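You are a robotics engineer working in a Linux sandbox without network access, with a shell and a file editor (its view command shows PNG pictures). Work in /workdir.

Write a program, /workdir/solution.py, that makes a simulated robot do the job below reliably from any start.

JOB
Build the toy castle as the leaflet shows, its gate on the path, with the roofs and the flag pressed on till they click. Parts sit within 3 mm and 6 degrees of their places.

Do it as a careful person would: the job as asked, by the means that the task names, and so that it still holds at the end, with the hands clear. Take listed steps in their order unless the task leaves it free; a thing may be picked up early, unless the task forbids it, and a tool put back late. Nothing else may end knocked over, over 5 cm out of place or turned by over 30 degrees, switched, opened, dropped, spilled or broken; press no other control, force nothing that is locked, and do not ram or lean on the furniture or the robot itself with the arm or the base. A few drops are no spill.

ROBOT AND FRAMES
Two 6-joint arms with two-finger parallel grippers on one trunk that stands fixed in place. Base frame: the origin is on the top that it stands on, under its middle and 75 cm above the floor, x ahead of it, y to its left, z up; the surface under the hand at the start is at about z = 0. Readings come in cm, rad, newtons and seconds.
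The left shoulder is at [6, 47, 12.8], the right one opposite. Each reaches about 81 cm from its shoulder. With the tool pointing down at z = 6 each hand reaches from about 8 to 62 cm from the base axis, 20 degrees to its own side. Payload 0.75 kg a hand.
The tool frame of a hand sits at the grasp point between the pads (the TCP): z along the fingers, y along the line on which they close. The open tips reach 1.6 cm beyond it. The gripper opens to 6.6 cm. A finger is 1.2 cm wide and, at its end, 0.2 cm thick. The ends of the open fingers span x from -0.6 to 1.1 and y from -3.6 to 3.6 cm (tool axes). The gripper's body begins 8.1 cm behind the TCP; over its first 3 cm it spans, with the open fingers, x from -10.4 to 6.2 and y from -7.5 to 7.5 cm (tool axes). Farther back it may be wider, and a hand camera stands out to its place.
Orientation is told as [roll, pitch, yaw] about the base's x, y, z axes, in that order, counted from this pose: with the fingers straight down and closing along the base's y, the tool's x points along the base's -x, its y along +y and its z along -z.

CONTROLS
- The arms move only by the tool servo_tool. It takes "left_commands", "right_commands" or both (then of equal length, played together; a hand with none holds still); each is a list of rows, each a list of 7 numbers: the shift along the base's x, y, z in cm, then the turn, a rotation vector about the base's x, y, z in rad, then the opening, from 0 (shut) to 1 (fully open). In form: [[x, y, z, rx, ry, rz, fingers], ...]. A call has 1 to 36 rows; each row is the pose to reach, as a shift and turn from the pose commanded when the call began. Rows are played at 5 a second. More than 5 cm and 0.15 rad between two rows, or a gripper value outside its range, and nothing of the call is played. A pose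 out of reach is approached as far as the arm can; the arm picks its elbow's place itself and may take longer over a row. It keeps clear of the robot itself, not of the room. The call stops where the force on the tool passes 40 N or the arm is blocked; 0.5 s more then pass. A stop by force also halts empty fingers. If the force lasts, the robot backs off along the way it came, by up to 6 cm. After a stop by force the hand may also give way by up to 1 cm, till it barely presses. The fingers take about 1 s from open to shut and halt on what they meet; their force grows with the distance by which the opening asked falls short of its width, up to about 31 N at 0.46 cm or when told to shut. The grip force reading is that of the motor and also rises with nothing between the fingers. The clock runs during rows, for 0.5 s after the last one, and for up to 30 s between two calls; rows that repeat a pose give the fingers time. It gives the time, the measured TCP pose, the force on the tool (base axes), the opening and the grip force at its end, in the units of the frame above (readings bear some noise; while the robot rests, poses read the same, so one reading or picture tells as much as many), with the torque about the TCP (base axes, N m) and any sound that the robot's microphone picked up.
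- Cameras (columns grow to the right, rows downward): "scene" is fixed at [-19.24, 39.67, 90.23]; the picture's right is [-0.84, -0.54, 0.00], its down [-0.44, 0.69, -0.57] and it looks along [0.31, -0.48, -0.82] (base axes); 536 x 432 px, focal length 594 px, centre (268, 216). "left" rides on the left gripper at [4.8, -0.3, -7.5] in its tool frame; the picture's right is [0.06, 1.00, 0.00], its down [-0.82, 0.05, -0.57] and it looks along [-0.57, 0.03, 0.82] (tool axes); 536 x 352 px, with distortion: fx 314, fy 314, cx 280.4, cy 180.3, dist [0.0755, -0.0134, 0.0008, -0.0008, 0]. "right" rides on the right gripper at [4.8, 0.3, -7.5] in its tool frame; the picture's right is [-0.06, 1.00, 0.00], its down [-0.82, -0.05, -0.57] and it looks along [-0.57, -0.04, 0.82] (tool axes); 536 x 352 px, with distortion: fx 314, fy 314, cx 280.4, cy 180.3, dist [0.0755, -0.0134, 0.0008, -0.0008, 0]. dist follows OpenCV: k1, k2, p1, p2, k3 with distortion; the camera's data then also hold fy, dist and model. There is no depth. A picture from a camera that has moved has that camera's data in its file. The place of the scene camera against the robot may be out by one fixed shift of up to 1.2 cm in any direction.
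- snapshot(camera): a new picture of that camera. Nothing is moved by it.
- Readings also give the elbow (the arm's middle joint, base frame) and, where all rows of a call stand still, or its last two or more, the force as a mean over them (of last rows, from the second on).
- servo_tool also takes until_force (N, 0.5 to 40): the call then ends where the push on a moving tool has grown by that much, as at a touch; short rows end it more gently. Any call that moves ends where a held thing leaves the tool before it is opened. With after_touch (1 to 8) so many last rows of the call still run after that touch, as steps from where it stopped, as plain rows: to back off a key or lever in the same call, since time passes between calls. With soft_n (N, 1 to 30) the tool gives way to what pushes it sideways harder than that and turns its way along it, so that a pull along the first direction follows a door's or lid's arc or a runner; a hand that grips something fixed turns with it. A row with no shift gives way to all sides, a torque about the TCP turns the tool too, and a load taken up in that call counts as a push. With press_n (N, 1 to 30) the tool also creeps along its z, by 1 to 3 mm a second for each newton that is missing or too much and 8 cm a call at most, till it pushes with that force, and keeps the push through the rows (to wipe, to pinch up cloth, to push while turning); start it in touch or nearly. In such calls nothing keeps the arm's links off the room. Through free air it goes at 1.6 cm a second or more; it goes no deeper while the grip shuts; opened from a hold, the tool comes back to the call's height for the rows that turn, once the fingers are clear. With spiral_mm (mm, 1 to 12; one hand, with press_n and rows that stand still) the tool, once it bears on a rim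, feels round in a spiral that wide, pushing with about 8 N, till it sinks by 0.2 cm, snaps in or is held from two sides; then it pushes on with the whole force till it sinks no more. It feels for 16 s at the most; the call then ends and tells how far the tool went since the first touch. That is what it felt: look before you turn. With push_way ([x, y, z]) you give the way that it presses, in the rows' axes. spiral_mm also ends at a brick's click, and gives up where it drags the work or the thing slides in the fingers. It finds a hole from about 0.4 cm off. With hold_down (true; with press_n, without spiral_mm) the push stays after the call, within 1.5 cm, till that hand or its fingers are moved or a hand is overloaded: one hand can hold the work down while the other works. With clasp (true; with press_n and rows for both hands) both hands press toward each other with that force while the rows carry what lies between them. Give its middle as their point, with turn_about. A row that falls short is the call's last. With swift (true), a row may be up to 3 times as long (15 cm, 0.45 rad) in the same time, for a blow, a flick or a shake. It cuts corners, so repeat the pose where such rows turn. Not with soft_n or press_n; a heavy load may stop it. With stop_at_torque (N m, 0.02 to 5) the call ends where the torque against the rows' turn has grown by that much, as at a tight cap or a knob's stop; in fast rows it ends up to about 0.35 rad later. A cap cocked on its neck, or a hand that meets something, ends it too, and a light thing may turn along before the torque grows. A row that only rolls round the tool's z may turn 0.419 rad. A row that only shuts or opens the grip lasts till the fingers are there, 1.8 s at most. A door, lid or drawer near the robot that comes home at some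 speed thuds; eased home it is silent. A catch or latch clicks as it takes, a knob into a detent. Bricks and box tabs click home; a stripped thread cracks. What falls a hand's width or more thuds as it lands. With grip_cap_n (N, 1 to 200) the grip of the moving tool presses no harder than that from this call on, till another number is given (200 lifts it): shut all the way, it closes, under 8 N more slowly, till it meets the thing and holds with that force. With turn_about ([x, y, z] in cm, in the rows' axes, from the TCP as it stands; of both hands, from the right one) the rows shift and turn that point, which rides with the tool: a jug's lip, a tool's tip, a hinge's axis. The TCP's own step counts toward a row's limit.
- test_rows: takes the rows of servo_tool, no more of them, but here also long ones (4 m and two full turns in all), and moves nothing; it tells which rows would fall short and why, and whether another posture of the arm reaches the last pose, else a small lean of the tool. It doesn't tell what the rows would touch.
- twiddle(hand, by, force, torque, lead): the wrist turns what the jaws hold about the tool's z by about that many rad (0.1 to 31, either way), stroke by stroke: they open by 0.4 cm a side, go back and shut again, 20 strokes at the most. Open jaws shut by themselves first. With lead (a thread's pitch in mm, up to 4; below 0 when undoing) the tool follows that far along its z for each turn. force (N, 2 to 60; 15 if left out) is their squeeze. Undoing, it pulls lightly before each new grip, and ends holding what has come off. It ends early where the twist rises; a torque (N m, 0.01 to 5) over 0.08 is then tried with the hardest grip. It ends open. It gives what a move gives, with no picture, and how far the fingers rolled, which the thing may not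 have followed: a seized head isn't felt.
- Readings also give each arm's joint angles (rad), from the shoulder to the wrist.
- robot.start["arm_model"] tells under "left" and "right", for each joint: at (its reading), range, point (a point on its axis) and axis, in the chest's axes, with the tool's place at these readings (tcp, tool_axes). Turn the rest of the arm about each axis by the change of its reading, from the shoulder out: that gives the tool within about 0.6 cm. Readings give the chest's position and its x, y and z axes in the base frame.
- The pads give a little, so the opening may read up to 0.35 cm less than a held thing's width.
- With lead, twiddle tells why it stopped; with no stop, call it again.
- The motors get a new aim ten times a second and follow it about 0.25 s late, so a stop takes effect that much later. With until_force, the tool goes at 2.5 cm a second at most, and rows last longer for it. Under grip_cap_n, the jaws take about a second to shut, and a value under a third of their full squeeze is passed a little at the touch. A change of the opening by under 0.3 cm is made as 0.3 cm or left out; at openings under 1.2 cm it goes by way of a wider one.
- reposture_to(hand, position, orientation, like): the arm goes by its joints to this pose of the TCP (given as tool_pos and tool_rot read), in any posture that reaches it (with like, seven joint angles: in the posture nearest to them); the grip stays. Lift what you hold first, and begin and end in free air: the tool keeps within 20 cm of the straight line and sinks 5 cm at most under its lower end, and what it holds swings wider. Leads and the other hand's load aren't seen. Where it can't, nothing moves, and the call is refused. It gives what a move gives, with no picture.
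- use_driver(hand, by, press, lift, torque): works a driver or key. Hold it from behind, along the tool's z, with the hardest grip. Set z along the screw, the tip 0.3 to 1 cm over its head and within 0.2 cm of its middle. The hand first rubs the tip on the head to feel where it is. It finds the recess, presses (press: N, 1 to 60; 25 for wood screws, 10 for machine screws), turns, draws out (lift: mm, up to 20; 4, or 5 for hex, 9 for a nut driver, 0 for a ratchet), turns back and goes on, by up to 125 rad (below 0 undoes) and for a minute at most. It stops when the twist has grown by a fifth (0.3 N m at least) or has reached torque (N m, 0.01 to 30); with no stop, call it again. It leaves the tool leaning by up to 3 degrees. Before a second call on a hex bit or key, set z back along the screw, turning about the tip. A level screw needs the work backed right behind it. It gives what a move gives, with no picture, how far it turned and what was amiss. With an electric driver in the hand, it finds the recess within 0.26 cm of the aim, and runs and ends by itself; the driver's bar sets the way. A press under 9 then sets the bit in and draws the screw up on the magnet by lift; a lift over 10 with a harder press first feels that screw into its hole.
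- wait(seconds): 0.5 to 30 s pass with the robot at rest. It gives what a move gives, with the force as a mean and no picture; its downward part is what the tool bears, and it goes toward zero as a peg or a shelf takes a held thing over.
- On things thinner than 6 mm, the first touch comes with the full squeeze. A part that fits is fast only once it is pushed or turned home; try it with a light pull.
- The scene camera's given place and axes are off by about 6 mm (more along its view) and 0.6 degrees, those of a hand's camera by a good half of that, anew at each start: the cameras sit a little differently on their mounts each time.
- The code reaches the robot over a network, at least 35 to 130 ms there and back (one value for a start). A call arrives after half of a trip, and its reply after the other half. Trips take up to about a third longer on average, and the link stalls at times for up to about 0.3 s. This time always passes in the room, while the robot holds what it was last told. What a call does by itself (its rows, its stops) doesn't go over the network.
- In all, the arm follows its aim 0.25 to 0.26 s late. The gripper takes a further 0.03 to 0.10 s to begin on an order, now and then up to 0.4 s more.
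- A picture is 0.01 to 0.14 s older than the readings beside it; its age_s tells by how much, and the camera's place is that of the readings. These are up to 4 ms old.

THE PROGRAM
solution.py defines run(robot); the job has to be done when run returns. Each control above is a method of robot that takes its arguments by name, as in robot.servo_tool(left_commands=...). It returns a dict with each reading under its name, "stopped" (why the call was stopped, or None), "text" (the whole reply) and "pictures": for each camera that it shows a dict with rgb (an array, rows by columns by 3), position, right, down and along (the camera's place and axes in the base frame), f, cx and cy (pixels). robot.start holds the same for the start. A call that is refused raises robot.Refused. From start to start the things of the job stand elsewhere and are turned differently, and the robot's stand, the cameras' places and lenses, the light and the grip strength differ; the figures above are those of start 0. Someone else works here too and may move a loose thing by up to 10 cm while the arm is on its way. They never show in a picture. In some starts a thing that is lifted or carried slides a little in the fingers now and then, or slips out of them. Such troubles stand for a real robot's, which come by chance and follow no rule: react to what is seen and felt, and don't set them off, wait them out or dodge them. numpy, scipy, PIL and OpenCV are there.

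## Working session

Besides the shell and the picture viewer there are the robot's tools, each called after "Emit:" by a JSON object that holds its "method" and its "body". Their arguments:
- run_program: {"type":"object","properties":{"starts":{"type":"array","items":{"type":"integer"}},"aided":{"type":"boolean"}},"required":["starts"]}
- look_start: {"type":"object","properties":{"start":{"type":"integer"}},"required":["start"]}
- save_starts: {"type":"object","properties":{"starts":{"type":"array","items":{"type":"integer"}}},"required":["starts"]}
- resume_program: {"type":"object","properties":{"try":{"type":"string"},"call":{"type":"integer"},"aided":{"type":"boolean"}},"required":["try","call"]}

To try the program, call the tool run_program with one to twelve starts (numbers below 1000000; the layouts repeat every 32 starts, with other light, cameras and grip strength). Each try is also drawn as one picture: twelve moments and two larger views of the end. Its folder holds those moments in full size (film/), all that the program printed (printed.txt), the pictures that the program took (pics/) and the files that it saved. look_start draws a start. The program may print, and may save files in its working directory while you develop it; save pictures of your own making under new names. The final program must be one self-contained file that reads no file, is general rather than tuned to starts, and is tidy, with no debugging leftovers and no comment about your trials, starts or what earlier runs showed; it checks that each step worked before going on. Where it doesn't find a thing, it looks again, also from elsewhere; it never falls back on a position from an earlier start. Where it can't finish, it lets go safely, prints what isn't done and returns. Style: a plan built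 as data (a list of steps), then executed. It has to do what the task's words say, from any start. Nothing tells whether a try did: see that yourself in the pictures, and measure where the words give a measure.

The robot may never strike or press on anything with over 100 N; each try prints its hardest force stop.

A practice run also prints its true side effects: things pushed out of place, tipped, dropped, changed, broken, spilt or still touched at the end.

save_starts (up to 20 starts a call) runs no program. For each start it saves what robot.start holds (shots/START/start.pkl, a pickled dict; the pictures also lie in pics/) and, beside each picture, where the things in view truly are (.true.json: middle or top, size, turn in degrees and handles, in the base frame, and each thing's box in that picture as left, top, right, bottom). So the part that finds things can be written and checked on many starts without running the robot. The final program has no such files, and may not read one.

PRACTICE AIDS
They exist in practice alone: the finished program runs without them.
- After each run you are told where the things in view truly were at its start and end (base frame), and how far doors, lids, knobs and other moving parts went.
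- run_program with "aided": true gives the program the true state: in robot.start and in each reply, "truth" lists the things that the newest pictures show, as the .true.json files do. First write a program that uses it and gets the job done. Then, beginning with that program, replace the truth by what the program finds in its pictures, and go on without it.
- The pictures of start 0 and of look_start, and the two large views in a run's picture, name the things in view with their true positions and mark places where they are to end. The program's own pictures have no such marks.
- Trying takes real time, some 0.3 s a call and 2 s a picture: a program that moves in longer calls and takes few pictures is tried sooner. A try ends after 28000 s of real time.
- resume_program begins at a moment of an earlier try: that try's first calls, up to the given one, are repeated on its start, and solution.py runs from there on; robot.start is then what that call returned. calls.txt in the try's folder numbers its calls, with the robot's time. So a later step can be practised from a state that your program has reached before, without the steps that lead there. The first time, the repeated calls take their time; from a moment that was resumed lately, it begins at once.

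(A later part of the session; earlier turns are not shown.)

```bash
cd /workdir && cmp solution.py dev/release_065.py && echo same && sed -n 1,60p dev/judge.py && ls runs | tail -40
```

```text
same
import sys,numpy as np
# line: start | base x y yaw | 11 parts x y z yaw (short,short,tall,wall,wall,gate,port,roof,roof,red,flag)
def R(a): a=np.radians(a); return np.array([[np.cos(a),-np.sin(a)],[np.sin(a),np.cos(a)]])
r=13/3**.5; P=lambda b,d:R(b)@[d,0]
sh=[(P(210,r),30),(P(330,r),150)]
want=[(sh,4.4,360),(sh,4.4,360),([(P(90,r),-90)],5.7,360)]+[([(P(150,r/2),240),(P(30,r/2),120)],4.0,180)]*2+[([(P(270,r/2),0)],4.2,180),([(P(270,r/2),0)],5.0,180),(sh,10.15,60),(sh,10.15,60),([(P(90,r),-90)],12.75,60),([(P(90,r-1.17),-90)],17.2,360)]
for l in sys.stdin:
    v=[float(x) for x in l.replace(';',' ').split()]
    if not v: continue
    o=np.array(v[1:3])+R(v[3])@[0,-1.85]; D=[];A=[]
    for (opts,z,per),p in zip(want,np.reshape(v[4:],(-1,4))):
        q=R(-v[3])@(p[:2]-o); xy,yaw=min(opts,key=lambda e:np.linalg.norm(e[0]-q))
        D.append(np.hypot(np.linalg.norm(xy-q),p[2]-z)); A.append(abs((p[3]-v[3]-yaw+per/2)%per-per/2))
    print(int(v[0]),len(D),'parts; worst %.1f mm, %.0f deg'%(10*max(D),max(A)))
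060_start323
060_start324
060_start325
060_start326
061_start322
062_start309
063_start309
064_start309
065_start7036
065_start7037
065_start7038
065_start7039
065_start7040
065_start7041
065_start7042
065_start7043
065_start7044
065_start7045
065_start7046
065_start7047
066_start7048
066_start7049
066_start7050
066_start7051
066_start7052
066_start7053
066_start7054
066_start7055
066_start7056
066_start7057
067_start7058
067_start7059
067_start7060
067_start7061
067_start7062
067_start7063
067_start7064
067_start7065
067_start7066
067_start7067
```

View /workdir/runs/067_start7066/film.png

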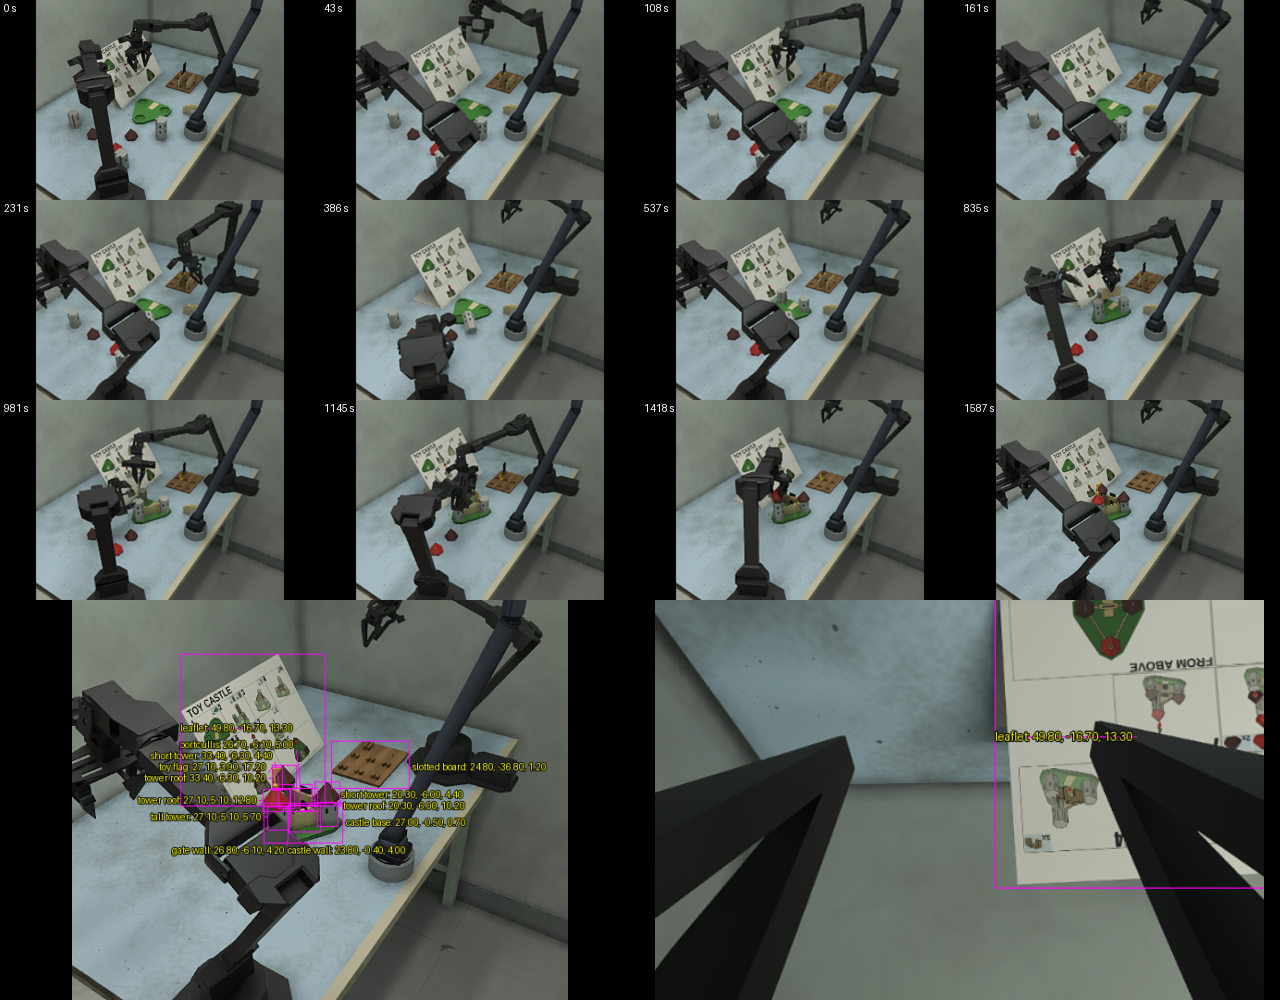

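```bash
cd /workdir && python3 dev/judge.py <<'E'
7058 29.2 -2.4 -50 20.6 -1.1 4.4 -20 29.1 -11.0 4.4 100 33.4 1.3 5.7 -140 27.0 0.1 4.0 -169 31.2 -4.8 4.0 71 24.8 -6.1 4.2 -49 24.8 -6.0 5.0 131 20.6 -1.1 10.2 39 29.1 -11.0 10.2 41 33.4 1.3 12.8 40 32.5 0.5 17.2 -139
7059 31.6 -4.6 -70 24.1 -0.3 4.4 -40 28.5 -12.6 4.4 80 36.9 -2.6 5.7 -161 30.5 -1.5 4.0 170 32.7 -7.6 4.0 -130 26.3 -6.4 4.2 110 26.3 -6.4 5.0 110 24.1 -0.3 10.2 81 28.5 -12.6 10.2 -40 36.9 -2.6 12.8 -102 35.8 -3.0 17.2 -160
7060 25.3 7.7 -73 21.9 -0.2 4.4 77 18.1 12.3 4.4 -43 30.7 9.4 5.7 -164 26.3 4.6 4.0 47 24.4 10.9 4.0 167 20.0 6.1 4.2 -73 20.0 6.2 5.0 -73 18.1 12.3 10.2 -162 21.9 -0.2 10.2 -163 30.7 9.4 12.8 136 29.6 9.1 17.2 -162
7061 23.5 -2.3 130 32.0 -3.6 4.4 160 23.7 6.3 4.4 -80 19.2 -5.9 5.7 40 25.6 -4.8 4.0 10 21.4 0.2 4.0 -110 27.8 1.3 4.2 -50 27.8 1.3 5.0 -50 32.0 -3.6 10.2 39 23.7 6.3 10.2 160 19.2 -5.9 12.8 -140 20.1 -5.1 17.2 40
7062 21.2 -1.9 -99 16.7 5.4 4.4 -69 14.6 -7.5 4.4 50 26.8 -2.8 5.7 171 21.8 1.2 4.0 141 20.7 -5.2 4.0 21 15.7 -1.0 4.2 81 15.8 -1.0 5.0 -99 14.6 -7.5 10.2 50 16.7 5.4 10.2 111 26.8 -2.8 12.8 -69 25.6 -2.6 17.2 170
7063 26.3 -0.7 -25 29.8 -8.6 4.4 125 18.1 -3.0 4.4 4 28.7 4.4 5.7 -116 23.4 0.7 4.0 -145 29.2 -2.1 4.0 95 23.9 -5.8 4.2 155 23.9 -5.8 5.0 155 18.1 -3.0 10.2 124 29.8 -8.6 10.2 -55 28.7 4.4 12.8 -176 28.2 3.3 17.2 -116
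7064 20.7 3.1 -153 23.9 11.1 4.4 -122 12.3 5.2 4.4 -3 23.2 -1.9 5.7 116 23.6 4.6 4.0 -93 17.8 1.7 4.0 147 18.2 8.1 4.2 -153 18.2 8.0 5.0 26 12.3 5.2 10.2 -3 23.9 11.1 10.2 178 23.2 -1.9 12.8 175 22.7 -0.9 17.2 117
7065 21.7 -5.4 116 29.6 -8.7 4.4 147 23.9 3.0 4.4 -95 16.7 -7.9 5.7 26 23.2 -8.3 4.0 -4 20.3 -2.5 4.0 -124 26.8 -2.9 4.2 -64 26.7 -2.9 5.0 116 29.6 -8.7 10.2 -32 23.9 3.0 10.2 -156 16.7 -7.9 12.8 26 17.7 -7.3 17.2 26
7066 27.0 -0.5 -1 20.3 -6.0 4.4 29 33.4 -6.3 4.4 149 27.1 5.1 5.7 -90 23.8 -0.4 4.0 -122 30.3 -0.6 4.0 -61 26.8 -6.1 4.2 179 26.7 -6.1 5.0 179 33.4 -6.3 10.2 -32 20.3 -6.0 10.2 149 27.1 5.1 12.8 -29 27.1 3.9 17.2 -91
7067 25.9 -4.9 164 33.7 -1.3 4.4 -166 21.2 2.3 4.4 -46 24.3 -10.3 5.7 73 29.0 -5.8 4.0 44 22.8 -4.0 4.0 -76 27.4 0.5 4.2 164 27.5 0.5 5.0 165 33.7 -1.3 10.2 14 21.2 2.3 10.2 134 24.3 -10.3 12.8 -47 24.6 -9.2 17.2 75
E
for r in 067_start7066 067_start7059 066_start7048; do echo "== $r"; cat runs/$r/printed.txt; ls runs/$r runs/$r/film; done
```

```text
7058 11 parts; worst 1.6 mm, 1 deg
7059 11 parts; worst 1.2 mm, 2 deg
7060 11 parts; worst 1.5 mm, 1 deg
7061 11 parts; worst 1.0 mm, 1 deg
7062 11 parts; worst 1.4 mm, 1 deg
7063 11 parts; worst 0.9 mm, 1 deg
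7064 11 parts; worst 1.0 mm, 2 deg
7065 11 parts; worst 1.1 mm, 2 deg
7066 11 parts; worst 2.0 mm, 2 deg
7067 11 parts; worst 0.7 mm, 1 deg
== 067_start7066
Setback: the left arm was stopped: stopped in row 6 (left hand): the held thing left the tool; the commanded pose is now the measured one
Setback: there was no loose part for the tall tower
Setback: the tall tower is not where it was
Setback: the tall tower is not where it was
The castle is built.
runs/067_start7066:
calls.txt
film
film.png
pics
printed.txt
solution.py

runs/067_start7066/film:
00_0s.png
01_43s.png
02_108s.png
03_161s.png
04_231s.png
05_386s.png
06_537s.png
07_835s.png
08_981s.png
09_1145s.png
10_1418s.png
11_1587s.png
== 067_start7059
Setback: there was no loose part for the right tower
Setback: there was no loose part for the right tower
Setback: the short tower has to be gripped anew, squarely
The castle is built.
runs/067_start7059:
calls.txt
film
film.png
pics
printed.txt
solution.py

runs/067_start7059/film:
00_0s.png
01_40s.png
02_103s.png
03_152s.png
04_247s.png
05_392s.png
06_539s.png
07_832s.png
08_977s.png
09_1143s.png
10_1409s.png
11_1630s.png
== 066_start7048
Setback: the left arm was stopped: stopped in row 5 (left hand): the held thing left the tool; the commanded pose is now the measured one
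Setback: the way is out of reach
The castle is built.
runs/066_start7048:
calls.txt
film
film.png
pics
printed.txt
solution.py

runs/066_start7048/film:
00_0s.png
01_40s.png
02_95s.png
03_141s.png
04_207s.png
05_290s.png
06_449s.png
07_620s.png
08_806s.png
09_943s.png
10_1105s.png
11_1232s.png
```

View /workdir/runs/066_start7048/film.png

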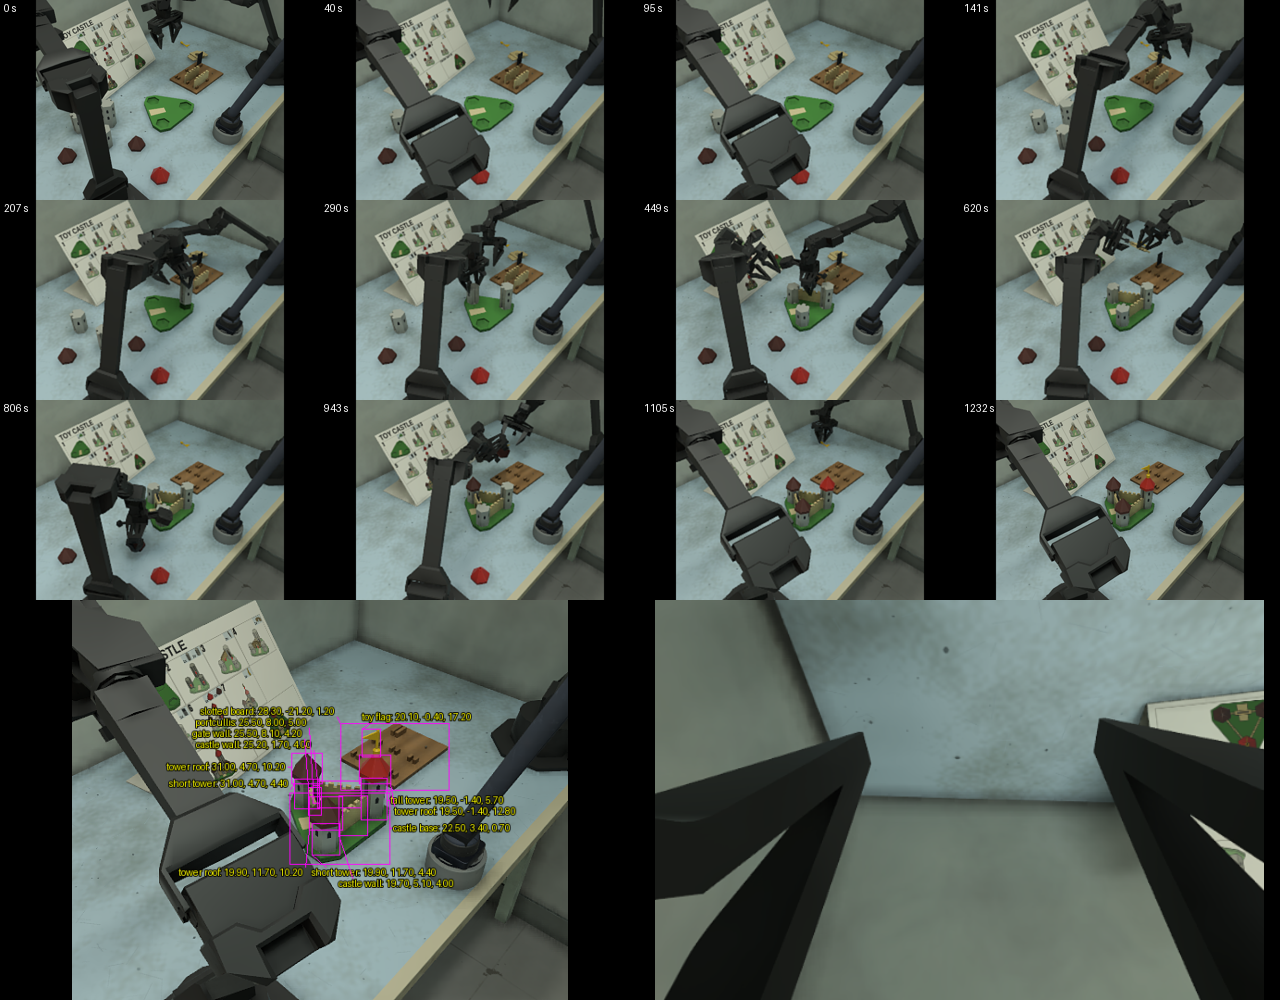

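View /workdir/runs/067_start7059/film.png

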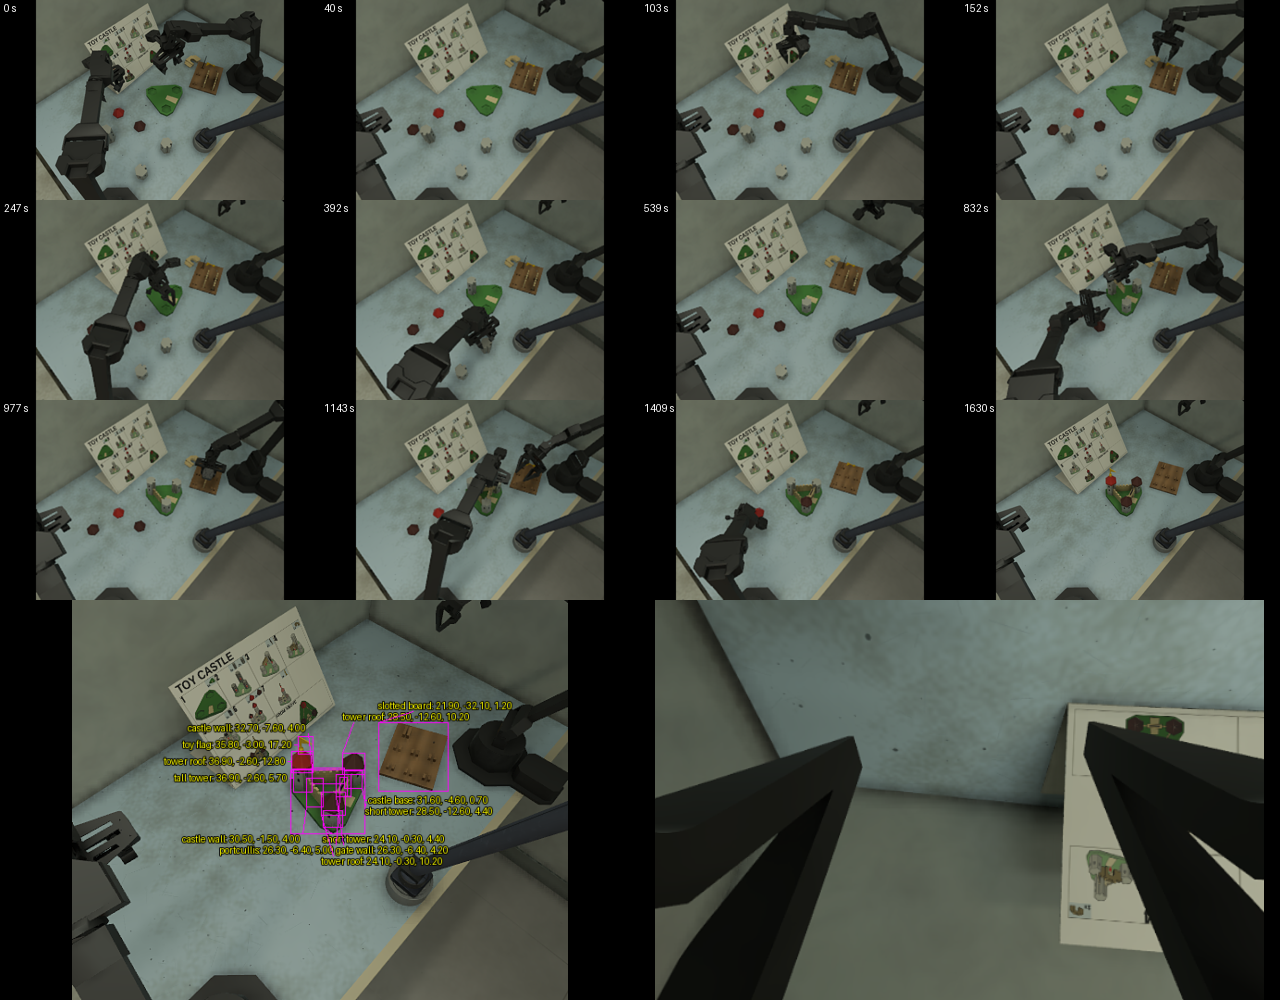

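```bash
cd /workdir && for r in 067_start7066 066_start7048; do echo "== $r"; head -3 runs/$r/calls.txt | cut -c1-250; grep -n -i -E "left the tool|thud|stopped" runs/$r/calls.txt | cut -c1-260 | head -20; done; echo; for r in runs/065_* runs/066_* runs/067_*; do cmp -s $r/solution.py solution.py || echo "differs $r"; n=$(grep -c Setback $r/printed.txt); [ $n -gt 0 ] && { echo "$r"; grep Setback $r/printed.txt | cut -c1-130 | sort | uniq -c; }; done; grep -il thud runs/06[567]_*/calls.txt
```

```text
== 067_start7066
1 1.2 s servo_tool
2 2.7 s servo_tool
3 3.9 s servo_tool
== 066_start7048
1 1.2 s servo_tool
2 2.5 s servo_tool
3 4.1 s servo_tool

runs/065_start7036
      2 Setback: the left wall has to be gripped anew
runs/065_start7037
      1 Setback: the short tower is not where it was
runs/065_start7040
      1 Setback: the tall tower has to be gripped anew, squarely
runs/065_start7046
      1 Setback: the dark roof is not where it was
runs/065_start7047
      1 Setback: the dark roof is not where it was
runs/066_start7048
      1 Setback: the left arm was stopped: stopped in row 5 (left hand): the held thing left the tool; the commanded pose is now the measu
      1 Setback: the way is out of reach
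runs/066_start7050
      4 Setback: the left arm cannot make way
runs/066_start7054
      1 Setback: the dark roof is not where it was
runs/067_start7059
      1 Setback: the short tower has to be gripped anew, squarely
      2 Setback: there was no loose part for the right tower
runs/067_start7060
      1 Setback: the left wall has to be gripped anew
runs/067_start7062
      1 Setback: the right arm cannot make way
runs/067_start7063
      1 Setback: the red roof is not where it was
runs/067_start7064
      1 Setback: the dark roof has to be gripped anew, squarely
runs/067_start7066
      1 Setback: the left arm was stopped: stopped in row 6 (left hand): the held thing left the tool; the commanded pose is now the measu
      2 Setback: the tall tower is not where it was
      1 Setback: there was no loose part for the tall tower
runs/067_start7067
      1 Setback: the short tower is not where it was
```

View /workdir/runs/067_start7066/film/05_386s.png

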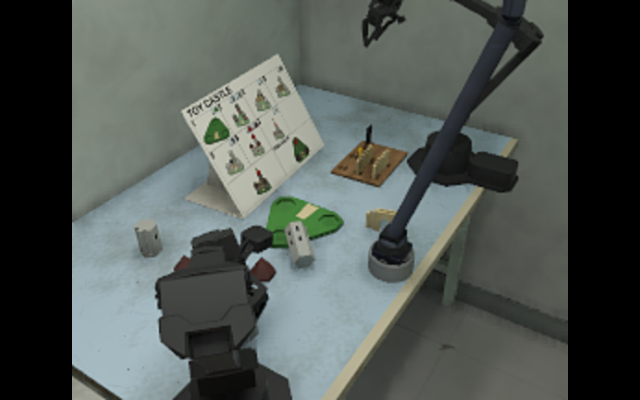

